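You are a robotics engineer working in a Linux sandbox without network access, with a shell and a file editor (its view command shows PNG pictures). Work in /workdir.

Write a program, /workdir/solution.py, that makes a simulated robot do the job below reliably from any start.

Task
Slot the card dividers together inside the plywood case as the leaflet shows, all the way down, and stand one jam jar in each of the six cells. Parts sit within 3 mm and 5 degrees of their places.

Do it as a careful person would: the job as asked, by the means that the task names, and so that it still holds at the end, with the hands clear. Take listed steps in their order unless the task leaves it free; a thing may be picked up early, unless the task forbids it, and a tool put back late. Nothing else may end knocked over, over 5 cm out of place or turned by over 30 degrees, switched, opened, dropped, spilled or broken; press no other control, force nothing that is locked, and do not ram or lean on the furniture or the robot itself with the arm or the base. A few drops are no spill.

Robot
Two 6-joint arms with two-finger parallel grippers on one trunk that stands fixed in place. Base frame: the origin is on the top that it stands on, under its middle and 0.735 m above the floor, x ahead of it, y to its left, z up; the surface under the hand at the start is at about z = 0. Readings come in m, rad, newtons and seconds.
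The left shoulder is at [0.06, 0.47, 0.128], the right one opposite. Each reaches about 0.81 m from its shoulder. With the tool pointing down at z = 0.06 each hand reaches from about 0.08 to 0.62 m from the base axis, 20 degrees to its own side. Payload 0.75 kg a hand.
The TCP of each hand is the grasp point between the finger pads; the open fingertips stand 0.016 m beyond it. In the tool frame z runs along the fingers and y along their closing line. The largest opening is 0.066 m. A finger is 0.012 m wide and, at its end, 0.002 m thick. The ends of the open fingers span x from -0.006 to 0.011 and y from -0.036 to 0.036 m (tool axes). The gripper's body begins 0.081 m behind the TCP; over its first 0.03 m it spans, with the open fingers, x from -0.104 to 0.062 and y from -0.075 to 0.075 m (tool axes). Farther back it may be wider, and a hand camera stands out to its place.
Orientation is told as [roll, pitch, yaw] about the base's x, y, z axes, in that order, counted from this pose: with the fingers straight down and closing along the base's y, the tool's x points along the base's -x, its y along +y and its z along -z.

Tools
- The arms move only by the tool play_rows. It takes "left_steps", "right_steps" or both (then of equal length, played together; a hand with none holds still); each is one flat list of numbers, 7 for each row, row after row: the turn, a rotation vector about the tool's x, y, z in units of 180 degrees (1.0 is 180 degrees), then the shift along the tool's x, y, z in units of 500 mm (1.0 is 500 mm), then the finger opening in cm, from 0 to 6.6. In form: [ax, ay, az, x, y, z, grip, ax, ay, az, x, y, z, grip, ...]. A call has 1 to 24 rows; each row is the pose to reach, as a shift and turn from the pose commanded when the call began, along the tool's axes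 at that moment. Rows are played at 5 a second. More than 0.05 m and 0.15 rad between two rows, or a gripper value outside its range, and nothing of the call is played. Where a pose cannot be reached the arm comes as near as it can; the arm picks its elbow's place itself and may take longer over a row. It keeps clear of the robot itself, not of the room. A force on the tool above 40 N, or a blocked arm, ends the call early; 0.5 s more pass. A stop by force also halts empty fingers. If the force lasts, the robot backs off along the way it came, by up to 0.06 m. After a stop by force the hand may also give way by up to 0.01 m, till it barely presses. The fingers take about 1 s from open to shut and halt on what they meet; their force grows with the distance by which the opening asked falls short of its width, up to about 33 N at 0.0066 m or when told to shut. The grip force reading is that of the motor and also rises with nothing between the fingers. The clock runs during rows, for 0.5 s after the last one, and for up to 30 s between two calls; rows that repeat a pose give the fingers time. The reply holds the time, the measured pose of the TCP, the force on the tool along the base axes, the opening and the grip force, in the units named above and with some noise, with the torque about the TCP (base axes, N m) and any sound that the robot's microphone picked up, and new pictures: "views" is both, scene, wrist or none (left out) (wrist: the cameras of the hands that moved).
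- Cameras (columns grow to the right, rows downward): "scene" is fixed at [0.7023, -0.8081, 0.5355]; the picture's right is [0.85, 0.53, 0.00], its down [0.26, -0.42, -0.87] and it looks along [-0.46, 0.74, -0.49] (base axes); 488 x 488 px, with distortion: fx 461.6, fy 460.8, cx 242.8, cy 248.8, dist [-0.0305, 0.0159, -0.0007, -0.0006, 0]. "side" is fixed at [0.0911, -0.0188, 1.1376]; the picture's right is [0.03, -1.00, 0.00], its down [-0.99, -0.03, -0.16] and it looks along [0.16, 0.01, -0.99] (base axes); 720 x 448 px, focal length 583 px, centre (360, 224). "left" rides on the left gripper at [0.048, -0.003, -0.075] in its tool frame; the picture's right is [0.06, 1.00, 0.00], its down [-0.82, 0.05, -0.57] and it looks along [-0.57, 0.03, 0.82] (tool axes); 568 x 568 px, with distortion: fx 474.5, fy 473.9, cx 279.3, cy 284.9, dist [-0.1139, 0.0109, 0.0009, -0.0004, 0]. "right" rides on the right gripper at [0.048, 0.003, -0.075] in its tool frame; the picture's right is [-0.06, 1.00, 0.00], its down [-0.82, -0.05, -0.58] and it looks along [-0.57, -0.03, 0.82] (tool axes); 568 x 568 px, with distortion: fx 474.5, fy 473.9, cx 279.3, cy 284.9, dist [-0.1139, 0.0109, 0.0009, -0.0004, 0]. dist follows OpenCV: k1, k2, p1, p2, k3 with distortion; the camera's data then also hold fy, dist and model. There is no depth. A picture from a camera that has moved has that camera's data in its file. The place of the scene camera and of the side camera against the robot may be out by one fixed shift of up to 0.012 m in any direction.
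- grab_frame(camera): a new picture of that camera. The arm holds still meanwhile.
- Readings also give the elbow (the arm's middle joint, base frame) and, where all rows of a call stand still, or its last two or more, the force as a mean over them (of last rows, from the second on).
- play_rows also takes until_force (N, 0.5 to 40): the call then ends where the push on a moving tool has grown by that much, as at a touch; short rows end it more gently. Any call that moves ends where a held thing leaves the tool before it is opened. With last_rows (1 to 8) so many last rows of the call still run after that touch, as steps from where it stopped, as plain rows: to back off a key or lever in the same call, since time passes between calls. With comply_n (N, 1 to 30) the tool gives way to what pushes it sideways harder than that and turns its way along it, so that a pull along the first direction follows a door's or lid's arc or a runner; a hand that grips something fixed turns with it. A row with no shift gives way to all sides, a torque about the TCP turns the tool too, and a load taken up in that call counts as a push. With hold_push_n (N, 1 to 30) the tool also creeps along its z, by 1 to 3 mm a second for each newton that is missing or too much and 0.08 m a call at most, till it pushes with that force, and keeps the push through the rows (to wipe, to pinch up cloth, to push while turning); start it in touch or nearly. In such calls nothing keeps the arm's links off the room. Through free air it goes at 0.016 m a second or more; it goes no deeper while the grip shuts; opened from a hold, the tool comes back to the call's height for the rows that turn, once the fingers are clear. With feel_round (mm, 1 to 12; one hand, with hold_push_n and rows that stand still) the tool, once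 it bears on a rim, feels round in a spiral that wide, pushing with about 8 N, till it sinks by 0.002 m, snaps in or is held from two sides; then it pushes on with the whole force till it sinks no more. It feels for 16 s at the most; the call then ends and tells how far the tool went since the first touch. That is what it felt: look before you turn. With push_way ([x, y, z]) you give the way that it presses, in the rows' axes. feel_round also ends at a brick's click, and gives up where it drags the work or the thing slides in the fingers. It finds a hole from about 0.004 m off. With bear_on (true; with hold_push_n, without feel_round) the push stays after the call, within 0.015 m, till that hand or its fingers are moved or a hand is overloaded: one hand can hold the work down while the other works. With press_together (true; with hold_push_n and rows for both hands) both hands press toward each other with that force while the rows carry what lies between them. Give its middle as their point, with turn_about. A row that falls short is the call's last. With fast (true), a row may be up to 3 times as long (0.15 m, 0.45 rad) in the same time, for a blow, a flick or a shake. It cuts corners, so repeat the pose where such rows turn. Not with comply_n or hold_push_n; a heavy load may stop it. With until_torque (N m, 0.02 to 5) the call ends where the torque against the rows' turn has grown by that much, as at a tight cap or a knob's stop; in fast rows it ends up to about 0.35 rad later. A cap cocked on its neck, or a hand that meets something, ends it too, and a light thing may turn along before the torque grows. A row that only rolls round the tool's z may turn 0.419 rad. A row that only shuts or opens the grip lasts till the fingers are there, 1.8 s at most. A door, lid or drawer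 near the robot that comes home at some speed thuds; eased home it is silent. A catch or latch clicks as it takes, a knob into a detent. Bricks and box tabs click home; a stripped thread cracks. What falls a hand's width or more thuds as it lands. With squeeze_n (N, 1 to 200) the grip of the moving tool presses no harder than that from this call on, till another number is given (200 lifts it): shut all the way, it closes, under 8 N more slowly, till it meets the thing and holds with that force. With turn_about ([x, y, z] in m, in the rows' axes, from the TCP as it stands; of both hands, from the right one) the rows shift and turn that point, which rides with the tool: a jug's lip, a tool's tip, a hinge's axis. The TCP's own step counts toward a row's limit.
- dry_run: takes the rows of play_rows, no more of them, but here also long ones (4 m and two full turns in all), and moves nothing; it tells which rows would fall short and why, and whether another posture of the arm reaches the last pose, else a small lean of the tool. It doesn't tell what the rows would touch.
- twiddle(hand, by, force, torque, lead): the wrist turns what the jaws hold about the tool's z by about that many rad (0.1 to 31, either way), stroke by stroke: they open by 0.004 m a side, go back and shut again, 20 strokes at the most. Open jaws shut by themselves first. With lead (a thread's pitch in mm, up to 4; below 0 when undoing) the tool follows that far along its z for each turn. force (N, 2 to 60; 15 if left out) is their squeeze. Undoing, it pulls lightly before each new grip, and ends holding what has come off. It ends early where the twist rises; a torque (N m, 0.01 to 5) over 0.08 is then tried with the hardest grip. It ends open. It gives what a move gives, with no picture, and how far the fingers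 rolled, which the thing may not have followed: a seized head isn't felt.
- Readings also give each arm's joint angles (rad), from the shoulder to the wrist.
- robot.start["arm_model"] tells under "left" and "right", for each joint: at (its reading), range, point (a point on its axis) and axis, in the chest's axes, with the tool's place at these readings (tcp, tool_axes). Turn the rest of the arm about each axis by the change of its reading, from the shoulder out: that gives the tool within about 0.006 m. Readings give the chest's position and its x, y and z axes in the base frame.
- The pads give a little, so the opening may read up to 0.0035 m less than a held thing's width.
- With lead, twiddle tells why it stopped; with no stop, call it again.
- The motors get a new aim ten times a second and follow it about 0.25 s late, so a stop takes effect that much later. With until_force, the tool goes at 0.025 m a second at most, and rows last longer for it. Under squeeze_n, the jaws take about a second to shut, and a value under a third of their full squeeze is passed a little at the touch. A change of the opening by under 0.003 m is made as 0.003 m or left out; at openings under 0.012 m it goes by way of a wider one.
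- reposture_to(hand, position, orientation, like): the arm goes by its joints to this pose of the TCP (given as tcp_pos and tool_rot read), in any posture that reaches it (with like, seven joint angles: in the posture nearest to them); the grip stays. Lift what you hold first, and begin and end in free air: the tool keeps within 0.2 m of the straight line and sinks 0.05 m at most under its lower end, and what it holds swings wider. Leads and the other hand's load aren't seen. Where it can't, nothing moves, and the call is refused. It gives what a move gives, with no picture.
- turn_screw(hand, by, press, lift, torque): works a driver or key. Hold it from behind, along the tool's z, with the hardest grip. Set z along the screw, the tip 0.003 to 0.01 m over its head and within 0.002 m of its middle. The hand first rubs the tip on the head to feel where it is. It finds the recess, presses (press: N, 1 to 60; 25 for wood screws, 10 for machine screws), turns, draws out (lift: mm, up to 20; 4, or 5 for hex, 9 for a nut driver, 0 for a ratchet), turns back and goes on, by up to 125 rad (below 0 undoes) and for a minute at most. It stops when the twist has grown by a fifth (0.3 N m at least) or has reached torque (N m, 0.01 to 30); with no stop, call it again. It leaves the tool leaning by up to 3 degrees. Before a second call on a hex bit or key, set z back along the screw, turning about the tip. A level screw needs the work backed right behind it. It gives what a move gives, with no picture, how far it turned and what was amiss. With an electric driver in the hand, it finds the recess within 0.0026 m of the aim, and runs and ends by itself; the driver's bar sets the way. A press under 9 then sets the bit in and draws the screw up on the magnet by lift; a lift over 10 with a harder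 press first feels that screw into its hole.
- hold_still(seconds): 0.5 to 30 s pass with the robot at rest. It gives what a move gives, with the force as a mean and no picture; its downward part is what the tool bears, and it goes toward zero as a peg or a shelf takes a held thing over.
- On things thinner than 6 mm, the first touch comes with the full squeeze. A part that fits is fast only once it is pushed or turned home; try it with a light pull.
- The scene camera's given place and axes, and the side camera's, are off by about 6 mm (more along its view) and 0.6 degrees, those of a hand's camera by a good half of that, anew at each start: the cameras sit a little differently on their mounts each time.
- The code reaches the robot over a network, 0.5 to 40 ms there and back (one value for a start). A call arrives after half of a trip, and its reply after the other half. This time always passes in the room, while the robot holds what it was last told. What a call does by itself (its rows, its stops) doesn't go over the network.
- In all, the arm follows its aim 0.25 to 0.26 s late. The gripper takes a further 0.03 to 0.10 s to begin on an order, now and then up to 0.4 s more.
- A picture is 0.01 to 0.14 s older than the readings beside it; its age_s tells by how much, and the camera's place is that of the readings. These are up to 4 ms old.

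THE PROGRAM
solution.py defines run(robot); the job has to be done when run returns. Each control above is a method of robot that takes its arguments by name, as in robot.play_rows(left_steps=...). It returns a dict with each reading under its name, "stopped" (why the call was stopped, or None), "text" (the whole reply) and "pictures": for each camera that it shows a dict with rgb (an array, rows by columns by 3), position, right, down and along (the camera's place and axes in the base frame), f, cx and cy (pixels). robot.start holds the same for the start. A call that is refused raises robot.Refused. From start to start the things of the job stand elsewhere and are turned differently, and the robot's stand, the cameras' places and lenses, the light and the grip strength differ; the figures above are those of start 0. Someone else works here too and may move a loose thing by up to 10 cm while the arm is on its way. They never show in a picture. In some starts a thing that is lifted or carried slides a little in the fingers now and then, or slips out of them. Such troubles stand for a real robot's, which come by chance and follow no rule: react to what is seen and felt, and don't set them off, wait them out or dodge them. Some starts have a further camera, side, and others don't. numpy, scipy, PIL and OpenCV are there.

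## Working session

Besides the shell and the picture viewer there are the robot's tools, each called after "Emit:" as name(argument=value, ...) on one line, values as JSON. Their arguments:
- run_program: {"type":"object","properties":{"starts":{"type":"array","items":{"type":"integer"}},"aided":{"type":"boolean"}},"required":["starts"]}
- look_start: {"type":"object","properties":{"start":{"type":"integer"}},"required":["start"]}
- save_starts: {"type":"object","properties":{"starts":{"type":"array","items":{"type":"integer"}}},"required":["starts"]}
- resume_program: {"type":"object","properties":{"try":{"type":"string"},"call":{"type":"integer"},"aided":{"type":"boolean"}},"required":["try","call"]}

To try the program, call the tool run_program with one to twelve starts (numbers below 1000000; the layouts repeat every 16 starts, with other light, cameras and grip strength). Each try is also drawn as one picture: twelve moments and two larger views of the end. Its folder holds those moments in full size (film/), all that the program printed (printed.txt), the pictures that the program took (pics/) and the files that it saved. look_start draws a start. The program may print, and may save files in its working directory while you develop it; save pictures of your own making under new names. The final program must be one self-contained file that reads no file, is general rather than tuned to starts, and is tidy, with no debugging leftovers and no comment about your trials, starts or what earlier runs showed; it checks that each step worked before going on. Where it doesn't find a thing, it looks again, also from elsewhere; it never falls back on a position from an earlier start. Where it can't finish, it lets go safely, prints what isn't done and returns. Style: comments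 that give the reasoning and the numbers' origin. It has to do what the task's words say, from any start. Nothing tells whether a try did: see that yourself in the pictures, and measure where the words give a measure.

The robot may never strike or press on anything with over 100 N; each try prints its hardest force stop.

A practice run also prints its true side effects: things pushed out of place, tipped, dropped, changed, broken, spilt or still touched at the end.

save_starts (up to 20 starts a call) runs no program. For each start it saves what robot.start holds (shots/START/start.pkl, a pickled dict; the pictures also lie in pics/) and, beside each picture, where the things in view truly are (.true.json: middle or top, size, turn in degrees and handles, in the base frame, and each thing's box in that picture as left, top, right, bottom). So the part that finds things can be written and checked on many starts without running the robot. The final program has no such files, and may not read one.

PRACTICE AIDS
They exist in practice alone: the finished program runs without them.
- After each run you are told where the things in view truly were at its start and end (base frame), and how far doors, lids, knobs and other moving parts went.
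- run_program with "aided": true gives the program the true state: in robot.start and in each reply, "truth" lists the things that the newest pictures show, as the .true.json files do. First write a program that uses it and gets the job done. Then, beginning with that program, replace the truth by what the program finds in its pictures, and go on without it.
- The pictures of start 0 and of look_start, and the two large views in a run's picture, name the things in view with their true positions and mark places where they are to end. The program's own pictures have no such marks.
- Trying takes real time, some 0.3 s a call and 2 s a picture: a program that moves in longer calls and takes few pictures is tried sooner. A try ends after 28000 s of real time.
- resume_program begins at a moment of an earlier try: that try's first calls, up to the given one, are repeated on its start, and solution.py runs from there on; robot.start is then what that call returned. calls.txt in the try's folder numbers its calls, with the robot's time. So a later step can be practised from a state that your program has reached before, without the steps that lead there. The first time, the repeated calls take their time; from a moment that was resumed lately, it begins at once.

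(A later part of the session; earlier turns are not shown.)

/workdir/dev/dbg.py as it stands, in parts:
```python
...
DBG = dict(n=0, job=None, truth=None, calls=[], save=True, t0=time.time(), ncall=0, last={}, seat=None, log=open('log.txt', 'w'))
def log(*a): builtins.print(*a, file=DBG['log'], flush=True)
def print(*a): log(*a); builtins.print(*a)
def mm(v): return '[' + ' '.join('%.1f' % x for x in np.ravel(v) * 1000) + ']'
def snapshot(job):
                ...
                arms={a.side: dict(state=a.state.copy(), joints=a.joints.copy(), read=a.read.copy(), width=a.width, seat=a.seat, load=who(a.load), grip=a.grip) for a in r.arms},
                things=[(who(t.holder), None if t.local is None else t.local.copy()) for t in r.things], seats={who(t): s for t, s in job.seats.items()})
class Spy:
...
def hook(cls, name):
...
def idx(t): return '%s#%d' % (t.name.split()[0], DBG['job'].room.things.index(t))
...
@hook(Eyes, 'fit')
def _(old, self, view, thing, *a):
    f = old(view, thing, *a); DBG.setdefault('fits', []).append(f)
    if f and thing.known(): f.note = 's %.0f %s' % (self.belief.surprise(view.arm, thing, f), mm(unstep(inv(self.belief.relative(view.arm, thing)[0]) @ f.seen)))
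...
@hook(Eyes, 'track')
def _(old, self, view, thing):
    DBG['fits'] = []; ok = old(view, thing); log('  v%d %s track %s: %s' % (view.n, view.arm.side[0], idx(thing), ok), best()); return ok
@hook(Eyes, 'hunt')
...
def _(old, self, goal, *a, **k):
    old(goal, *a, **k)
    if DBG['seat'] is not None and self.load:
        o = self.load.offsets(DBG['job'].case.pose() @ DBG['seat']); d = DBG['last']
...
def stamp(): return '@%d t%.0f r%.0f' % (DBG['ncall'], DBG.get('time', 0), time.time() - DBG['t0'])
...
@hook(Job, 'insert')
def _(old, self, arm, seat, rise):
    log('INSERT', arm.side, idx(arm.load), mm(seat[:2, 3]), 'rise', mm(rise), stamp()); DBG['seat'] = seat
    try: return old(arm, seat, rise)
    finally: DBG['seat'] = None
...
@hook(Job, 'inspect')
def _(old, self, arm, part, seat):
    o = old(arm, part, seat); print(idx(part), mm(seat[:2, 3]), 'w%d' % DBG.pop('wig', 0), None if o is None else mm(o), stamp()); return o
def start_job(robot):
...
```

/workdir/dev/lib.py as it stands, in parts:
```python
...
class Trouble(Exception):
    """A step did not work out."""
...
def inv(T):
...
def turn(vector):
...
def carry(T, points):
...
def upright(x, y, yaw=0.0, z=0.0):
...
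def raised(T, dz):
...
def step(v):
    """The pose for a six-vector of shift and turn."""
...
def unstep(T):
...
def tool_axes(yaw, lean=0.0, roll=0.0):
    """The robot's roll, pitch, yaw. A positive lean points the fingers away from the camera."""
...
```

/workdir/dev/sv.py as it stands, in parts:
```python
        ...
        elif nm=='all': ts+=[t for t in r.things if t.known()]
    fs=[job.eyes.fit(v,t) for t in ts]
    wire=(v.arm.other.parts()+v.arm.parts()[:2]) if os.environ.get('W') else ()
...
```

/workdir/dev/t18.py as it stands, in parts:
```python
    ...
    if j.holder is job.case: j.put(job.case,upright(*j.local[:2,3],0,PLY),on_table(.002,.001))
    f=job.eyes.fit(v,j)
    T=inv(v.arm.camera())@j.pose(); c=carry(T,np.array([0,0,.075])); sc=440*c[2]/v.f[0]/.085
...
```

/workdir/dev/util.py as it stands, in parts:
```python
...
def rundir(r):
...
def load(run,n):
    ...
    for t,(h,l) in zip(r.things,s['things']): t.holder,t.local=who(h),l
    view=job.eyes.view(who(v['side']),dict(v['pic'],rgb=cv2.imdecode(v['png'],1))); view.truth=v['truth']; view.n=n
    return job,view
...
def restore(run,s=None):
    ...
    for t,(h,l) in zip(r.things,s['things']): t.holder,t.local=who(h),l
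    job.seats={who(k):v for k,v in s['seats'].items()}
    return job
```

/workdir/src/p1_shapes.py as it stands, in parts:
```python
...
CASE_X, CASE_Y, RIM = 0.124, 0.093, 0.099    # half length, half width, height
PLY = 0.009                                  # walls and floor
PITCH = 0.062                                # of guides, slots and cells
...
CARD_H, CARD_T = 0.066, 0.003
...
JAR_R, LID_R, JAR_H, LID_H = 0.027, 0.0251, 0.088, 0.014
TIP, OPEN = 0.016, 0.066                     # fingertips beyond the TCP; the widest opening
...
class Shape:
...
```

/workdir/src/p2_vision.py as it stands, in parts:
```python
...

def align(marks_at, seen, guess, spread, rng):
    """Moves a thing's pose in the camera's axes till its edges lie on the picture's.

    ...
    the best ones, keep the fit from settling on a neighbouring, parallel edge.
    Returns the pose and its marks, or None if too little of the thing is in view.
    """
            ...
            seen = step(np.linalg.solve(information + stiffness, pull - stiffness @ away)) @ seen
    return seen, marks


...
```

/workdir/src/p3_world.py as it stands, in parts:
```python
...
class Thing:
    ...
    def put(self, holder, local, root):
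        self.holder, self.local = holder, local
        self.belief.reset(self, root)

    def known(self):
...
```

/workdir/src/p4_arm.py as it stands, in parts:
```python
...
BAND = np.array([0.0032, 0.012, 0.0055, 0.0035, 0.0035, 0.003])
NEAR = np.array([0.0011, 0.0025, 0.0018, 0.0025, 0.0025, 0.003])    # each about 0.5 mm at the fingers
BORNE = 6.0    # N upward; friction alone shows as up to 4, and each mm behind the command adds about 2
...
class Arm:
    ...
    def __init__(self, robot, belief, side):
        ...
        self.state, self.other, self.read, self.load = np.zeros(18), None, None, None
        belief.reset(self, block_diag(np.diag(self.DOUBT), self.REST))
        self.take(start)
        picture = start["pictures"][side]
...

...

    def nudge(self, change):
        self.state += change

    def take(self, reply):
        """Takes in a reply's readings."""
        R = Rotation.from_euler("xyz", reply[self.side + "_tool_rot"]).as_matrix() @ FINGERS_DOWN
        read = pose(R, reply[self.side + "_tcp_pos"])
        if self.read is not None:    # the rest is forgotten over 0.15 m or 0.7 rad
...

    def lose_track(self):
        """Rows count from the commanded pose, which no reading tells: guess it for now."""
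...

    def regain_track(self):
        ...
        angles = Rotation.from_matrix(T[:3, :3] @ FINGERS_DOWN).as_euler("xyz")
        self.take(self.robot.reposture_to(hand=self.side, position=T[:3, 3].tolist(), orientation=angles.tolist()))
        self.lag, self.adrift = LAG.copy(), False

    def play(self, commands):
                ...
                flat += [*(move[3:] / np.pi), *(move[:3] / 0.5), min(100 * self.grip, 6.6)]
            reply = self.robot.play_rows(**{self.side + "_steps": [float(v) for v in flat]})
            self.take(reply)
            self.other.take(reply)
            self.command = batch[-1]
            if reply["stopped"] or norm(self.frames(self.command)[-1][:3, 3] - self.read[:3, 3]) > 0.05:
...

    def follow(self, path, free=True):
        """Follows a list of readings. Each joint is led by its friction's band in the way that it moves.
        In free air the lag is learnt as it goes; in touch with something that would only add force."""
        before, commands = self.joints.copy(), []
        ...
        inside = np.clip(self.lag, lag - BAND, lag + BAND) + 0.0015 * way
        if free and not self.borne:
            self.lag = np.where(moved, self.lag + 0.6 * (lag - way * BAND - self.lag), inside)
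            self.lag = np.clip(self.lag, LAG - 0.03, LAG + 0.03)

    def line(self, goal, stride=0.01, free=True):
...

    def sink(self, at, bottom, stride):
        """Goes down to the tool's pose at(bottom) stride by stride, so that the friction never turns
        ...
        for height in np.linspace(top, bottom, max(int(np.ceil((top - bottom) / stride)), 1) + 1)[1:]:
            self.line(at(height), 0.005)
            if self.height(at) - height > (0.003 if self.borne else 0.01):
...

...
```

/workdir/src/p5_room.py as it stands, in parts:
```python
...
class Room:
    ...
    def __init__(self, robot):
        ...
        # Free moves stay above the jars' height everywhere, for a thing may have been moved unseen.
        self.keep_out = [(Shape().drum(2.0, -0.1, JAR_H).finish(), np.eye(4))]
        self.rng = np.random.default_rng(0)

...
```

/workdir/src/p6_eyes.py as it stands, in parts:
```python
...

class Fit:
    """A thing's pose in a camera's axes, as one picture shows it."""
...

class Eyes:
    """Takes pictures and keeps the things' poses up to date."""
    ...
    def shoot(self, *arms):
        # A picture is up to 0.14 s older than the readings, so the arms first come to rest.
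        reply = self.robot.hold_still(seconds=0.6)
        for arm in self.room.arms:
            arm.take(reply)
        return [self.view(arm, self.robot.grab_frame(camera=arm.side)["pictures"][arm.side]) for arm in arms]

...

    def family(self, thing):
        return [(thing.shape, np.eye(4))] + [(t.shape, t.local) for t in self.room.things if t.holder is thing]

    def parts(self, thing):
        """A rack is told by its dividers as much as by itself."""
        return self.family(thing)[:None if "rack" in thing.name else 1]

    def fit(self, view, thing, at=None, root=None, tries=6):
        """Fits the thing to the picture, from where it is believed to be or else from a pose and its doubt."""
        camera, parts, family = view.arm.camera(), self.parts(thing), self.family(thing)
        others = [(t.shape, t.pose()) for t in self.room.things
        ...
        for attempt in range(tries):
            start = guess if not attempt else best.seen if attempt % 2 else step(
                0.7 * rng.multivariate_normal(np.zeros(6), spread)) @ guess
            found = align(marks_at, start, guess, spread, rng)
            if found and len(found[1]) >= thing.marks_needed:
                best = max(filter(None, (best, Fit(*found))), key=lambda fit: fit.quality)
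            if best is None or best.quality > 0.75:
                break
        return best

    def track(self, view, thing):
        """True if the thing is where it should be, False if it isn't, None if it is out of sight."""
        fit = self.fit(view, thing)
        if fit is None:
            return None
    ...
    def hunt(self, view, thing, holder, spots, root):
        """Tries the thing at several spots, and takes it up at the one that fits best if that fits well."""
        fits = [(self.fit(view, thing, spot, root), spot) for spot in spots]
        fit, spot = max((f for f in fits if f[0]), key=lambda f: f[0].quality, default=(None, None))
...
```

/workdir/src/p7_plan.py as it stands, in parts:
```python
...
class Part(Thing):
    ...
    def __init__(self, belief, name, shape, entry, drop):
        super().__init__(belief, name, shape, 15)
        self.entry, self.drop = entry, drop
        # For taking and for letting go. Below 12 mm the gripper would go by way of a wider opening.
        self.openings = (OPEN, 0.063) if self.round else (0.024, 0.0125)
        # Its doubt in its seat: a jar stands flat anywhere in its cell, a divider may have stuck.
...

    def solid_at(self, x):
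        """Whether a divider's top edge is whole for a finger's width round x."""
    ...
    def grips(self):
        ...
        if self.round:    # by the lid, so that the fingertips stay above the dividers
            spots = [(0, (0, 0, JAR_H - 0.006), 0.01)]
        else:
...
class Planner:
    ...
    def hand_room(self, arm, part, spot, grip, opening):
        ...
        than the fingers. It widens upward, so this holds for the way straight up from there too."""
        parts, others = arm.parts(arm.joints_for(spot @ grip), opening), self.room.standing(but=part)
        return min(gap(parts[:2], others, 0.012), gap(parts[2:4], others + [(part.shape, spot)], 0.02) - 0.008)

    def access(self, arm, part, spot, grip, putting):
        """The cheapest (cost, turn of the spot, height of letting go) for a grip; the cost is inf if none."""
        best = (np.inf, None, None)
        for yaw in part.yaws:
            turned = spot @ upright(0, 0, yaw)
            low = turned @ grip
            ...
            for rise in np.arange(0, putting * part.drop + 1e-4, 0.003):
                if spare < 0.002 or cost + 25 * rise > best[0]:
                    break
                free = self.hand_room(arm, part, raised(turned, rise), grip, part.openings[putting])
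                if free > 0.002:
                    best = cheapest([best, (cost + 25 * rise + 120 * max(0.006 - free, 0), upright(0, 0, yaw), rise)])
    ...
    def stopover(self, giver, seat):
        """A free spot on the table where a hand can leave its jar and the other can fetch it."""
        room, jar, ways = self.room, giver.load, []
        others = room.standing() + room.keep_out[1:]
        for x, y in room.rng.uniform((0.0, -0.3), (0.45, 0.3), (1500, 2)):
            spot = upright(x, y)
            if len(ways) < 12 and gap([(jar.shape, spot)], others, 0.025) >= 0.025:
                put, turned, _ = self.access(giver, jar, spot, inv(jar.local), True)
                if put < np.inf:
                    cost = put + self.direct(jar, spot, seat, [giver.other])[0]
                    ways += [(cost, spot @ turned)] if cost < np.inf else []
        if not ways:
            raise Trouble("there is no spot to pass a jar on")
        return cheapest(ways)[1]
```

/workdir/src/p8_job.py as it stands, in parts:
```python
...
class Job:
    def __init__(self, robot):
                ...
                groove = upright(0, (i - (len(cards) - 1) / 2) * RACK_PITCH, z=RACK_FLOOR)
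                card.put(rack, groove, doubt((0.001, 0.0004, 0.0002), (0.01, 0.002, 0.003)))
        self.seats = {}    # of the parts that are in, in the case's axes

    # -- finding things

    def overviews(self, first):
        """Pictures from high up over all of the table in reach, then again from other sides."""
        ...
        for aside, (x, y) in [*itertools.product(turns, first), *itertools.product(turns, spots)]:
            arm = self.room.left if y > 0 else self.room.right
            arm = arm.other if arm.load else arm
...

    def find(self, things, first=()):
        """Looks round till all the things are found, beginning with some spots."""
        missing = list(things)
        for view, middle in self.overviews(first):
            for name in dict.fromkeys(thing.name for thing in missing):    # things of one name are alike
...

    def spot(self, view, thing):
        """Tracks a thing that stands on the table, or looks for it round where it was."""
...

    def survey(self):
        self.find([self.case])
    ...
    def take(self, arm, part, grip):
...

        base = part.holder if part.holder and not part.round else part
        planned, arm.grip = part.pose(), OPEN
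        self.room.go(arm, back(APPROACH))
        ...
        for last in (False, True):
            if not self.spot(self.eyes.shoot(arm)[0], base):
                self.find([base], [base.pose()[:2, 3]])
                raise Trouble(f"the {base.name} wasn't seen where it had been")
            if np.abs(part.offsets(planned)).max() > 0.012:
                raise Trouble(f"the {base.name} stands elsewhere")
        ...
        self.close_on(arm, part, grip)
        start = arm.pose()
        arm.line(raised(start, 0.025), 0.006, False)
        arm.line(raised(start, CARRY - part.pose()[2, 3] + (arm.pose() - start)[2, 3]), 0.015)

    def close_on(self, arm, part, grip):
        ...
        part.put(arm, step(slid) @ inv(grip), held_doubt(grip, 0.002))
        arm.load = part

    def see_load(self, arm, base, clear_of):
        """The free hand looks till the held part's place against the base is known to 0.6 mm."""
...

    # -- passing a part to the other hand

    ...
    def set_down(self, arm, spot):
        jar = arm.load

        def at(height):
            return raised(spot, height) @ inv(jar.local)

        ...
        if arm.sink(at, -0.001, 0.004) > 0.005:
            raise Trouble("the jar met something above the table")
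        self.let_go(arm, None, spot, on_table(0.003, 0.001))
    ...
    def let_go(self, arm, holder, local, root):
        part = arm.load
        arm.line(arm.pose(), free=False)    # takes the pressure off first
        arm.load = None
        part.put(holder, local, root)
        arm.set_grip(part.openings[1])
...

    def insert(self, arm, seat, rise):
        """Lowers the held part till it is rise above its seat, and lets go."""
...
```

View /workdir/runs/008_start34/film.png

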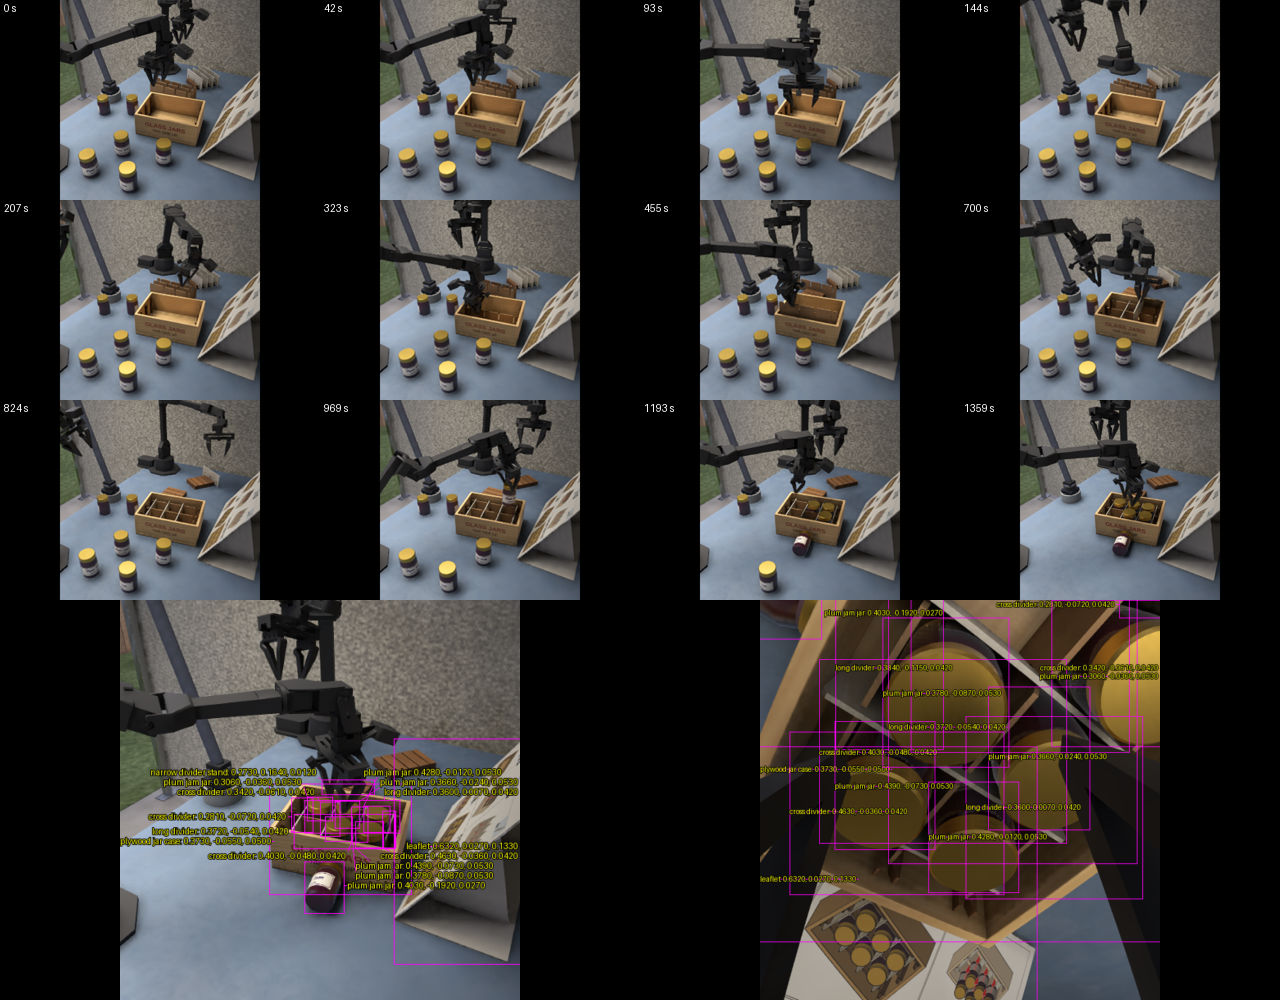

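```bash
cd /workdir; python3 - <<'E'
def sub(p,a,b):
    s=open(p).read(); assert s.count(a)==1,(p,a,s.count(a)); open(p,'w').write(s.replace(a,b))
p='src/p4_arm.py'
sub(p,'''NEAR = np.array(''','''DRIFT = np.array([0.005, 0.04, 0.025, 0.006, 0.011, 0.006])    # how far posture and load change LAG
NEAR = np.array(''')
sub(p,'''        belief.reset(self, block_diag(np.diag(self.DOUBT), self.REST))
        self.take(start)''','''        self.forget()
        self.take(start)''')
sub(p,'''    def nudge(self, change):
        self.state += change
''','''    def nudge(self, change):
        self.state += change

    def forget(self):
        """Keeps the calibration as no more than a first guess."""
        self.belief.reset(self, block_diag(np.diag(self.DOUBT), self.REST))
''')
sub(p,'''        In free air the lag is learnt as it goes; in touch with something that would only add force."""''',
'''        In free air the lag is learnt as it goes. Where something guides the tool, that would only wind
        the joints up against it, so there just the shoulder's is, which sets the height."""''')
sub(p,'''        if free and not self.borne:
            self.lag = np.where(moved, self.lag + 0.6 * (lag - way * BAND - self.lag), inside)
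            self.lag = np.clip(self.lag, LAG - 0.03, LAG + 0.03)
''','''        learnt = np.where(moved, self.lag + 0.6 * (lag - way * BAND - self.lag), inside)
        if not self.borne:
            self.lag = np.where(free | (np.arange(6) == 1), np.clip(learnt, LAG - DRIFT, LAG + DRIFT), self.lag)
''')
sub(p,"def sink(self, at, bottom, stride):","def sink(self, at, bottom, stride, free=True):")
sub(p,"self.line(at(height), 0.005)","self.line(at(height), 0.005, free)")
sub(p,'''        self.take(self.robot.reposture_to(hand=self.side, position=T[:3, 3].tolist(), orientation=angles.tolist()))
''','''        self.order("reposture_to", hand=self.side, position=T[:3, 3].tolist(), orientation=angles.tolist())
''')
sub(p,'''            reply = self.robot.play_rows(**{self.side + "_steps": [float(v) for v in flat]})
            self.take(reply)
            self.other.take(reply)
''','''            reply = self.order("play_rows", **{self.side + "_steps": [float(v) for v in flat]})
''')
sub(p,'''    def lose_track(self):''','''    def order(self, control, **arguments):
        try:
            reply = getattr(self.robot, control)(**arguments)
        except self.robot.Refused as refusal:
            raise Trouble(f"the {self.side} arm refused: {refusal}") from None
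        self.take(reply)
        self.other.take(reply)
        return reply

    def lose_track(self):''')

p='src/p3_world.py'
sub(p,'''        self.holder, self.local = holder, local
''','''        self.holder, self.local = holder, local
        self.landmark = False    # whether its edges help to tell where its holder is
''')

p='src/p6_eyes.py'
sub(p,'''        reply = self.robot.hold_still(seconds=0.6)
        for arm in self.room.arms:
            arm.take(reply)
''','''        arms[0].order("hold_still", seconds=0.6)
''')
sub(p,'''    def family(self, thing):
        return [(thing.shape, np.eye(4))] + [(t.shape, t.local) for t in self.room.things if t.holder is thing]

    def parts(self, thing):
        """A rack is told by its dividers as much as by itself."""
        return self.family(thing)[:None if "rack" in thing.name else 1]

    def fit(self, view, thing, at=None, root=None, tries=6):''','''    def parts(self, thing, every=False):
        """Shapes and poses, in a thing's axes, of itself and of its landmarks or all that rides on it."""
        return [(thing.shape, np.eye(4))] + [(t.shape, t.local) for t in self.room.things
                                             if t.holder is thing and (every or t.landmark)]

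    def fit(self, view, thing, tries, at=None, root=None):''')
sub(p,"self.parts(thing), self.family(thing)","self.parts(thing), self.parts(thing, True)")
sub(p,'''            start = guess if not attempt else best.seen if attempt % 2 else step(
                0.7 * rng.multivariate_normal(np.zeros(6), spread)) @ guess
            found = align(marks_at, start, guess, spread, rng)
            if found and len(found[1]) >= thing.marks_needed:
                best = max(filter(None, (best, Fit(*found))), key=lambda fit: fit.quality)
            if best is None or best.quality > 0.75:
                break
''','''            aside = 0.7 * (attempt > 0) * np.linalg.cholesky(spread) @ rng.standard_normal(6)
            fit = align(marks_at, best.seen if attempt % 2 else step(aside) @ guess, guess, spread, rng)
            if fit and len(fit.marks) >= thing.marks_needed and (best is None or fit.quality > best.quality + 0.03):
                best = fit
            if best is None or best.quality > GOOD + 0.03:
                break
''')
sub(p,'''    def track(self, view, thing):''','''    def track(self, view, thing, tries=3):''')
sub(p,"fit = self.fit(view, thing)\n","fit = self.fit(view, thing, tries)\n")
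sub(p,"self.fit(view, thing, spot, root), spot)","self.fit(view, thing, 1 + 6 // len(spots), spot, root), spot)")
s=open(p).read(); a=s.index('class Fit:'); b=s.index('class Eyes:'); fit=s[a:b]; open(p,'w').write(s[:a]+s[b:])
p='src/p2_vision.py'
sub(p,'def align(',fit+'def align(')
sub(p,"    Returns the pose and its marks, or None if too little of the thing is in view.","    Returns None if too little of the thing is in view.")
sub(p,"    return seen, marks\n","    return Fit(seen, marks)\n")

p='src/p7_plan.py'
sub(p,'''        self.entry, self.drop = entry, drop
''','''        self.entry, self.drop = entry, drop
        self.seat, self.puts = None, 0    # the seat that it is in, and how often it was put there
''')
sub(p,'''    def solid_at(self, x):''','''    def misfit(self, spot):
        """Its distance from a spot over what is allowed. That is 3 mm, and a jar is measured to
        within 0.8; a divider has no such play sideways, so there only a gross error counts."""
        offsets = self.offsets(spot)
        if self.round:
            return norm(offsets, axis=1).max() / min(0.0018 + 0.0004 * self.puts, 0.003)
        return np.abs(offsets / (0.005, 0.005, 0.003)).max()

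    def solid_at(self, x):''')
sub(p,"(0, 0, JAR_H - 0.006), 0.01)]","(0, 0, JAR_H - 0.006), 0.009)]")
sub(p,'''        parts, others = arm.parts(arm.joints_for(spot @ grip), opening), self.room.standing(but=part)
''','''        parts = arm.parts(arm.joints_for(spot @ grip), opening)
        others = self.room.standing(but=part) + [(TOP, np.eye(4))]
''')
sub(p,'''        """The cheapest (cost, turn of the spot, height of letting go) for a grip; the cost is inf if none."""
        best = (np.inf, None, None)
''','''        """The cheapest (cost, turn of the spot, height of letting go) for a grip; the cost is inf if none.
        A grip comes out a few mm off its plan, so the hand that has the part makes do with less room."""
        best, least = (np.inf, None, None), -0.001 if arm.load is part else 0.002
''')
sub(p,"if spare < 0.002 or","if spare < 3 * least - 0.004 or")
sub(p,"if free > 0.002:","if free > least:")
sub(p,'''        """A free spot on the table where a hand can leave its jar and the other can fetch it."""
        room, jar, ways = self.room, giver.load, []
        others = room.standing() + room.keep_out[1:]
        for x, y in room.rng.uniform((0.0, -0.3), (0.45, 0.3), (1500, 2)):
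            spot = upright(x, y)
            if len(ways) < 12 and gap([(jar.shape, spot)], others, 0.025) >= 0.025:
                put, turned, _ = self.access(giver, jar, spot, inv(jar.local), True)
                if put < np.inf:
                    cost = put + self.direct(jar, spot, seat, [giver.other])[0]
                    ways += [(cost, spot @ turned)] if cost < np.inf else []
        if not ways:
            raise Trouble("there is no spot to pass a jar on")
        return cheapest(ways)[1]
''','''        """A free spot on the table to leave the held part on, from which a hand can bring it to a seat."""
        room, part, ways = self.room, giver.load, []
        others = room.standing() + room.keep_out[1:]
        for x, y in room.rng.uniform((0.0, -0.4), (0.5, 0.4), (1500, 2)):
            spot = upright(x, y)
            if len(ways) < 12 and gap([(part.shape, spot)], others, 0.025) >= 0.025:
                cost, turned, _ = self.access(giver, part, spot, inv(part.local), True)
                if cost < np.inf and seat is not None:
                    cost += self.direct(part, spot, seat, room.arms)[0]
                ways += [(cost, spot @ turned)] if cost < np.inf else []
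        if not ways:
            raise Trouble(f"there is no spot to leave the {part.name} on")
        return cheapest(ways)[1]

    def pressing(self, card, seat):
        """An arm, and its tool's pose for shut fingertips across the top edge of the card's higher half."""
        side, ways = np.sign(np.diff(card.offsets(seat)[:, 2])[0]), []
        for arm, x, yaw, lean in itertools.product(self.room.arms, (0, 0.5, 1), (1, 2, 3, 5, 6, 7), np.arange(5) * 0.14):
            grip = pose(tool_axes(yaw * np.pi / 4, lean), (side * x * PITCH, 0, CARD_H)) @ pose(p=-TIP * Z)
            spare = min(arm.spare(raised(seat, dz) @ grip) for dz in (0, APPROACH))
            if card.solid_at(side * x * PITCH) and spare > 0.004 and self.hand_room(arm, card, seat, grip, 0) > 0.004:
                ways.append((lean + 0.2 * (yaw % 2) - 0.3 * x - 10 * min(spare, 0.03), arm, seat @ grip))
        if not ways:
            raise Trouble(f"no hand can press the {card.name} down")
        return cheapest(ways)[1:]
''')
sub('src/p1_shapes.py','MAST = ','TOP = Shape().drum(2.0, -0.1, 0).finish()\nMAST = ')
sub('src/p5_room.py',"[(Shape().drum(2.0, -0.1, JAR_H).finish(), np.eye(4))]","[(TOP, pose(p=JAR_H * Z))]")

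p='src/p8_job.py'
sub(p,'''(0.01, 0.002, 0.003)))
        self.seats = {}    # of the parts that are in, in the case's axes
''','''(0.01, 0.002, 0.003)))
                card.landmark = True
''')
sub(p,"def overviews(self, first):","def overviews(self, first, by):")
sub(p,"arm = self.room.left if y > 0 else self.room.right","arm = by or (self.room.left if y > 0 else self.room.right)")
sub(p,"def find(self, things, first=()):","def find(self, things, first=(), by=None):")
sub(p,"self.overviews(first)","self.overviews(first, by)")
s=open(p).read()
a=s.index('    def spot(self'); b=s.index('    def survey(self)')
s=s[:a]+'''    def spot(self, view, thing, tries=3):
        """Tracks a thing that stands on the table, or looks for it round where it was."""
        seen = self.eyes.track(view, thing, tries)
        return self.eyes.search(view, thing, thing.pose()[:2, 3], 0.12) if seen is False else seen

    def calibrate(self, arm, count, misses):
        """Pictures of the case from all round tell the joints' offsets and the camera's seat.
        After two misses it starts afresh from afar, where the whole case is in view."""
        good = 0
        for _ in range(30):
            if misses == 2:
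                good = misses = 0
                arm.forget()
                self.find([self.case], [self.case.pose()[:2, 3]], arm)
            self.eyes.take_stand(arm, [self.case], anew=True)
            seen = self.spot(self.eyes.shoot(arm)[0], self.case, 12)
            good, misses = (good + 1, 0) if seen else (good, misses + 1)
            if good == count:
                return
        raise Trouble(f"the {arm.side} hand's camera can't make out the case")

'''+s[b:]
s=s.replace('''        for arm in self.room.arms:
            self.calibrate(arm)
''','''        # The first fits start from far off and may be partly wrong, so they only give a start for the next.
        for arm in self.room.arms:
            self.calibrate(arm, 2, misses=2)
            arm.forget()
        self.belief.loosen(self.case, on_table(0.01, 0.02))
        for arm in self.room.arms[::-1]:
            self.calibrate(arm, 7, misses=0)
''')
s=s.replace('''        base = part.holder if part.holder and not part.round else part
''','''        base = part.holder or part
''')
s=s.replace('''            if not self.spot(self.eyes.shoot(arm)[0], base):
                self.find([base], [base.pose()[:2, 3]])
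                raise Trouble(f"the {base.name} wasn't seen where it had been")
''','''            view = self.eyes.shoot(arm)[0]
            if not self.spot(view, base):
                self.find([base], [base.pose()[:2, 3]])
                raise Trouble(f"the {base.name} wasn't seen where it had been")
            if part is not base and not part.landmark:
                self.eyes.track(view, part)
''')
s=s.replace('''        start = arm.pose()
        arm.line(raised(start, 0.025), 0.006, False)
        arm.line(raised(start, CARRY - part.pose()[2, 3] + (arm.pose() - start)[2, 3]), 0.015)
''','''        start, low = arm.pose(), carry(part.pose(), part.shape.skin)[:, 2].min()
        arm.line(raised(start, 0.025), 0.006, False)
        arm.line(raised(start, max(CARRY - low, 0.03)), 0.015, base is not self.case)
''')
s=s.replace('''        arm.load = part

''','''        arm.load, part.seat = part, None

''')
a=s.index('    def see_load(self'); b=s.index('    # -- passing a part')
s=s[:a]+'''    def see_in_hand(self, view, arm):
        """Whether a picture tells how the hand holds its part, which may have slid or tipped. The hand's
        own camera sees a lid from close by, but a divider only edge on: that takes the other's."""
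        part, telling = arm.load, (view.arm is arm) == arm.load.round
        seen = self.eyes.track(view, part)
        if telling and seen is False:
            slides = [arm.pose() @ step((dx, 0, dz, 0, tilt, 0)) @ part.local for dx, dz, tilt in
                      itertools.product((0, -0.01, 0.01), (0, 0.008), (0, -0.07, 0.07, -0.15, 0.15, -0.25, 0.25))]
            seen = self.eyes.hunt(view, part, arm, slides, held_doubt(inv(part.local), 0.003))
        return telling and bool(seen)

    def see_load(self, arm, base, clear_of):
        """The free hand looks till the held part's place against the base is known to 0.6 mm."""
        part, eyes = arm.load, self.eyes
        seen = {part: False, self.case: base is not self.case}
        self.belief.loosen(part, held_doubt(inv(part.local), 0.002))
        self.belief.loosen(self.case, on_table(0.002, 0.01))
        for attempt in range(6):
            focus = part.sway(base)[[0, 1, 3, 4]]
            eyes.take_stand(arm.other, [part, self.case][:1 + (base is self.case)], focus, clear_of, attempt > 0)
            far, near = eyes.shoot(arm.other, arm)
            if base is self.case and self.spot(far, self.case):
                seen[self.case] = eyes.track(near, self.case, 1) or True
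            seen[part] |= self.see_in_hand(far, arm) | self.see_in_hand(near, arm)
            spread = np.sqrt(np.diag(self.belief.spread(part.sway(base)[[0, 1, 3, 4]])).max())
            if all(seen.values()) and (spread < 0.0006 or attempt > 1 or base is not self.case):
                return
        if not seen[self.case]:
            self.find([self.case], [self.case.pose()[:2, 3]])
        raise Trouble(f"the held {part.name} and the case weren't both made out")

    def glance(self, arm):
        """Both cameras look from where they are. An end that catches tips a divider in the fingers
        with less force than the arm can feel, so only a picture tells."""
        part, before = arm.load, arm.load.local
        self.belief.loosen(part, held_doubt(inv(part.local), 0.001))
        self.belief.loosen(self.case, on_table(0.0007, 0.004))
        for view in self.eyes.shoot(arm.other, arm):
            self.eyes.track(view, self.case, 1)
            self.see_in_hand(view, arm)
        if np.abs(part.offsets(arm.pose() @ before)).max() > 0.004:
            raise Trouble(f"the {part.name} has moved in the fingers")

'''+s[b:]
s=s.replace("        jar = arm.load\n\n        def at(height):\n            return raised(spot, height) @ inv(jar.local)","        part = arm.load\n\n        def at(height):\n            return raised(spot, height) @ inv(part.local)")
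s=s.replace('raise Trouble("the jar met something above the table")','raise Trouble(f"the {part.name} met something above the table")')
s=s.replace('''        arm.line(arm.pose(), free=False)    # takes the pressure off first
''','''        if arm.borne:    # takes the pressure off first
            arm.line(arm.pose(), free=False)
''')
a=s.index('    def insert(self')
s=s[:a]+'''    def insert(self, arm, seat, turned, rise):
        """Lowers the held part till it is rise above its seat, and lets go."""
        part, case, rim = arm.load, self.case, RIM - PLY
        # A long divider has 1 mm to spare at each end. That nearer to the grip is to take any touch.
        aim = seat @ turned @ pose(p=(not part.round) * inv(part.local)[0, 3] / 100 * X)

        def at(height):
            return raised(case.pose() @ aim, height) @ inv(part.local)

        self.room.go(arm, at(CARRY - PLY))
        planned = at(0)
        self.see_load(arm, case, arm.parts(arm.joints_for(at(rise))))
        if np.abs(at(0) - planned)[:3, 3].max() > 0.012:
            raise Trouble(f"the case or the held {part.name} has moved")
        arm.line(at(CARRY - PLY - 0.004))
        # Long strides where nothing is in the way, short ones past the rim and into the lead-ins.
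        for edge in [part.entry] if part.round else [rim, part.entry]:
            if arm.height(at) > edge + 0.02:
                self.lower(arm, at, edge + 0.012, 0.008)
            if edge == rim or part.round:
                self.lower(arm, at, edge + 0.006, 0.004)
                self.glance(arm)
            self.lower(arm, at, max(edge - 0.012, rise), 0.004)
            if not part.round:
                self.glance(arm)
        if part.round:
            self.stand_jar(arm, at, seat)
        elif arm.height(at) > rise + 0.002:
            self.lower(arm, at, rise or -0.003, 0.007)
        self.let_go(arm, case, seat, part.seated)
        part.seat, part.puts = seat, part.puts + 1

    def lower(self, arm, at, bottom, stride):
        """Down to a height. A divider that stops where it is guided already may stop there."""
        part = arm.load
        enough = max(bottom + 0.004, 0.005, 0.4 * part.drop)
        for attempt in range(4):
            free = part.round or arm.height(at) > part.entry + 0.004
            if arm.sink(at, bottom, stride, free) < enough or not arm.borne and arm.height(at) < enough + 0.003:
                return
            self.glance(arm)
            if arm.borne:
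                self.wiggle(arm, at, 0.002 + 0.0007 * attempt)
        if arm.height(at) > max(enough, part.drop):
            raise Trouble(f"the {part.name} stuck {arm.height(at) * 1000:.0f} mm above its seat")

    def wiggle(self, arm, at, width):
        """Rubbing round in a small circle under a light push takes the friction off the lead-ins."""
        middle = at(arm.height(at) - 0.004)
        ring = [pose(p=width * turn(k * np.pi / 3 * Z) @ X) @ middle for k in range(13)]
        arm.follow([arm.joints_for(T) for T in ring + [middle]], False)

    def stand_jar(self, arm, at, seat):
        """Nothing in a cell centres a jar. Friction leaves the hand about 0.6 mm aside each way,
        and differently at each descent: so it goes down again from 24 mm till it comes out well."""
        self.lower(arm, at, 0.016, 0.008)
        self.glance(arm)
        for attempt in range(5):
            if attempt:
                arm.line(at(0.024))
            self.lower(arm, at, -0.001, 0.004)
            off = arm.load.offsets(self.case.pose() @ seat)[0]
            if norm(off[:2]) < 0.0011 + 0.0002 * attempt and (off[2] < 0.003 or arm.borne):
                return

    # -- checking

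    def inspect(self, arm, part):
        """Measures a part against its seat, and from further sides if it seems to be off."""
        eyes, case, seen = self.eyes, self.case, 0
        part.put(case, part.seat, part.seated)
        self.belief.loosen(case, on_table(0.002, 0.01))
        for attempt in range(7):
            eyes.take_stand(arm, [part, case], part.sway(case), anew=attempt > 0)
            view = eyes.shoot(arm)[0]
            if not self.spot(view, case):
                continue
            # Each end may have stayed up: a little at first, later as far as on the rim.
            spot, span = case.pose() @ part.seat, norm(np.diff(part.ends, axis=0))
            heights = np.arange(0, 0.1 if attempt else 0.025, 0.012)
            spots = [spot @ step((0, 0, (a + b) / 2, 0, np.arcsin((a - b) / span), 0))
                     for a, b in itertools.product(heights, heights) if a == b or not part.round]
            seen += bool(seen and eyes.track(view, part) or eyes.hunt(view, part, case, spots, part.seated))
            if seen == 3 or seen and part.misfit(case.pose() @ part.seat) < (0.85 if seen == 1 else 1):
                break
        if not seen:
            self.lose(part)
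            raise Trouble(f"the {part.name} isn't seen in its place")
        return part.misfit(case.pose() @ part.seat)

    def press(self, card):
        arm, low = self.planner.pressing(card, self.case.pose() @ card.seat)
        arm.grip = 0.0
        self.room.go(arm, raised(low, APPROACH))
        arm.sink(lambda height: raised(low, height), -0.005, 0.005)
        arm.line(raised(arm.pose(), 0.025), 0.008, False)
        arm.line(raised(low, APPROACH), 0.015)

    def settle(self, part):
        """Whether a part sits as it should, if need be after a press on a divider that stayed up."""
        spot = self.case.pose() @ part.seat
        arm = min(self.room.arms, key=lambda arm: norm((arm.pose() - spot)[:2, 3]))
        for presses in range(3):
            if self.inspect(arm, part) < (1.5 if presses else 1):
                part.landmark = part in self.crosses    # white edges show well; brown on wood misleads
                return True
            offsets = np.abs(part.offsets(self.case.pose() @ part.seat))
            if part.round or presses == 2 or offsets[:, 2].max() > part.entry - 0.006 or offsets[:, :2].max() > 0.005:
                return False
            self.press(part)

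    # -- the whole

    def lose(self, part):
        part.last, part.seat = part.pose()[:2, 3], None
        part.put(None, None, np.zeros((6, 6)))

    def recover(self):
        """Lifts the hands straight out of whatever they are in, and sees what they still hold."""
        for arm in self.room.arms:
            part = arm.load
            if part and not arm.holds(part):
                self.lose(part)
                arm.load = None
                arm.set_grip(part.openings[1])
            low = min(carry(T, shape.skin)[:, 2].min() for shape, T in self.room.body(arm)[:-2])
            if low < CARRY - 0.004:
                arm.line(raised(arm.pose(), CARRY - low), 0.008, False)

    def advance(self, seat, parts):
        """Takes the next step toward having one of the parts in a seat; True once one sits there."""
        arm = next((arm for arm in self.room.arms if arm.load), None)
        if arm is None:
            there = [part for part in parts if part.seat is seat]
            if there and self.settle(there[0]):
                return True
            for part in parts:
                if not part.known():
                    self.find([part], [part.last])
            choice = there or [part for part in parts if part.seat is None]
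            part, arm, grip = self.planner.choose(choice, self.case.pose() @ seat)
            self.take(arm, part, grip)
        part, spot = arm.load, self.case.pose() @ seat
        cost, turned, rise = self.planner.access(arm, part, spot, inv(part.local), True)
        if cost < np.inf:
            self.insert(arm, seat, turned, rise)
        elif part.round:
            self.set_down(arm, self.planner.stopover(arm, spot))
        else:
            self.hand_over(arm, spot)
        return False

    def fill(self, seat, parts):
        troubled = False
        for _ in range(20):
            try:
                if troubled:
                    self.recover()
                troubled = False
                if self.advance(seat, parts):
                    return
            except Trouble as trouble:
                print(f"Trying again: {trouble}.")
                troubled = True
        raise Trouble(f"a {parts[0].name} would not go in")

    def work(self):
        self.survey()
        stages = ((self.longs, [upright(0, y * PITCH, 0, PLY) for y in (0, -1, 1)]),
                  (self.crosses, [upright(x * PITCH, 0, np.pi / 2, PLY) for x in (-0.5, 0.5, -1.5, 1.5)]),
                  (self.jars, [upright(x * PITCH, y * PITCH, 0, PLY) for x in (-1, 0, 1) for y in (-0.5, 0.5)]))
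        for parts, seats in stages:
            if parts is self.jars:    # the far cells first, while no jar is in the leaning hand's way
                middle = np.mean([jar.pose()[:3, 3] for jar in parts], 0)
                near = min(self.room.arms, key=lambda arm: norm(arm.shoulder - middle)).shoulder
                seats.sort(key=lambda seat: -norm((self.case.pose() @ seat)[:3, 3] - near))
            for seat in seats + seats:    # the second round checks that none was disturbed by the next
                self.fill(seat, parts)
        for arm in self.room.arms:
            self.room.park(arm)

'''
open(p,'w').write(s)

p='dev/dbg.py'
sub(p,", seats={who(t): s for t, s in job.seats.items()})",", seats={who(t): t.seat for t in r.things[3:]}, marks=[t.landmark for t in r.things])")
sub(p,"def _(old, self, view, thing):\n    DBG['fits'] = []; ok = old(view, thing);","def _(old, self, view, thing, *a):\n    DBG['fits'] = []; ok = old(view, thing, *a);")
sub(p,"def _(old, self, arm, seat, rise):","def _(old, self, arm, seat, turned, rise):")
sub(p,"DBG['seat'] = seat\n    try: return old(arm, seat, rise)","DBG['seat'] = seat @ turned\n    try: return old(arm, seat, turned, rise)")
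sub(p,'''def _(old, self, arm, part, seat):
    o = old(arm, part, seat); print(idx(part), mm(seat[:2, 3]), 'w%d' % DBG.pop('wig', 0), None if o is None else mm(o), stamp()); return o''',
'''def _(old, self, arm, part):
    n = DBG['n']; o = old(arm, part); off = part.offsets(self.case.pose() @ part.seat); w = DBG.pop('wig', 0)
    (print if o > .85 or w else log)('SEEN', idx(part), mm(part.seat[:2, 3]), 'w%d' % w, 'views %d' % (DBG['n'] - n), '%.2f' % o, mm(off[0, :2] if part.round else off), stamp()); return o
@hook(Job, 'press')
def _(old, self, card):
    print('PRESS', idx(card), stamp()); DBG['press'] = True
    try: old(card)
    finally: DBG['press'] = False
@hook(Job, 'glance')
def _(old, self, arm):
    part = arm.load; before = part.local
    try: old(arm)
    finally: log('  glance', mm(part.offsets(arm.pose() @ before)))''')
sub(p,"    if DBG['seat'] is not None and self.load:","    if DBG.get('press'): log('    p', mm(self.pose()[2, 3] + TIP * self.pose()[2, 2]), 'behind %.1f' % ((self.pose() - goal)[2, 3] * 1000), 'F', DBG['last'][self.side + '_force'])\n    if DBG['seat'] is not None and self.load:")
p='dev/util.py'
sub(p,"    view=job.eyes.view(","    for t,m in zip(r.things,s.get('marks',[t.holder in job.racks for t in r.things])): t.landmark=m\n    view=job.eyes.view(")
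sub(p,"    job.seats={who(k):v for k,v in s['seats'].items()}\n","    for k,v in s['seats'].items(): who(k).seat=v\n    for t,m in zip(r.things,s.get('marks',[])): t.landmark=m\n")
E
sed -i 's/job.eyes.fit(v,t)/job.eyes.fit(v,t,3)/' dev/sv.py; sed -i 's/job.eyes.fit(v,j)/job.eyes.fit(v,j,3)/' dev/t18.py
sed -i "s/seen\[self.case\] = eyes.track(near, self.case, 1) or True/seen[self.case] = True\n                eyes.track(near, self.case, 1)/" src/p8_job.py
python3 dev/build.py dev/dbg.py dev/e3.py; cat > dev/t30.py <<'E'
# case fits with the crosses as landmarks
from util import *
import re
for run in sys.argv[1:]:
    d=rundir(run); out=[]
    for l in open(d+'/log.txt'):
        m=re.match(r'  v(\d+) (.) track case#0: (\w+) n (\d+) q ([\d.]+)',l)
        if m and int(m[1])>72:
            job,v=load(run,int(m[1])); r=[]
            for lm in (False,True):
                for c in job.crosses: c.landmark=lm and c.holder is job.case
                f=job.eyes.fit(v,job.case,3); r.append(f)
            if all(r): out.append('%s%s %d/%.2f>%d/%.2f %s'%(m[1],m[2],len(r[0].marks),r[0].quality,len(r[1].marks),r[1].quality,(unstep(inv(r[0].seen)@r[1].seen)[:3]*1000).round(1)))
    print(run,'; '.join(out[:16]))
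E
python3 dev/t30.py 008_start41 008_start38
```

```text
008_start41 75l 281/0.77>435/0.83 [0.1 0.2 0.1]; 76r 104/0.83>359/0.85 [-0.  -0.1  0.3]; 77l 273/0.86>440/0.86 [0.1 0.2 0.2]; 78l 301/0.86>451/0.84 [0.1 0.2 0.2]; 79r 236/0.76>744/0.82 [-7.3 -0.   0.3]; 82l 319/0.84>517/0.85 [-0.   0.2  0.2]; 83r 135/0.83>349/0.89 [ 0.2 -0.  -0.2]; 84l 178/0.82>292/0.86 [0.1 0.1 0.1]; 85l 277/0.85>458/0.84 [-0.1  0.3  0.3]; 86r 293/0.77>532/0.66 [-0.1 -0.2  0.2]; 89l 275/0.90>408/0.83 [ 0.1 -0.1 -0. ]; 90r 169/0.84>411/0.79 [ 0.1 -0.3  0.6]; 91l 190/0.90>302/0.90 [0.8 0.6 0.4]; 92l 259/0.85>426/0.84 [0.3 0.1 0. ]; 93r 266/0.88>584/0.82 [ 0.2 -0.2  0.5]; 96l 320/0.83>527/0.86 [ 0.1  0.1 -0.1]
008_start38 73r 205/0.67>450/0.73 [-0.1  0.2 -0.2]; 74l 193/0.84>478/0.82 [-0.4 -0.6 -0.7]; 77l 233/0.78>427/0.74 [ 0.3 -0.1 -0.2]; 78r 69/0.78>121/0.83 [-0.2  0.2  0.1]; 79l 365/0.68>610/0.73 [-0.   0.  -0.2]; 80l 280/0.64>472/0.72 [-0.1  0.7 -0.5]; 81r 512/0.78>891/0.77 [ 0.  -0.2 -0.1]; 84l 224/0.88>402/0.81 [ 0.2 -0.1 -0.2]; 85r 61/0.86>117/0.86 [-0.3 -0.  -0.1]; 86l 319/0.83>463/0.86 [-0.1  0.1 -0.2]; 87l 270/0.70>491/0.67 [-0.   0.3 -0.8]; 88r 286/0.77>722/0.75 [-0.1 -0.1 -0.1]; 91l 232/0.78>357/0.76 [-0.1 -0.3 -0.3]; 92r 184/0.80>379/0.76 [ 0.1 -0.1 -0.1]; 93l 261/0.84>454/0.77 [ 0.2  0.  -0.2]; 94l 257/0.88>406/0.86 [ 0.1  0.3 -0.4]
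```

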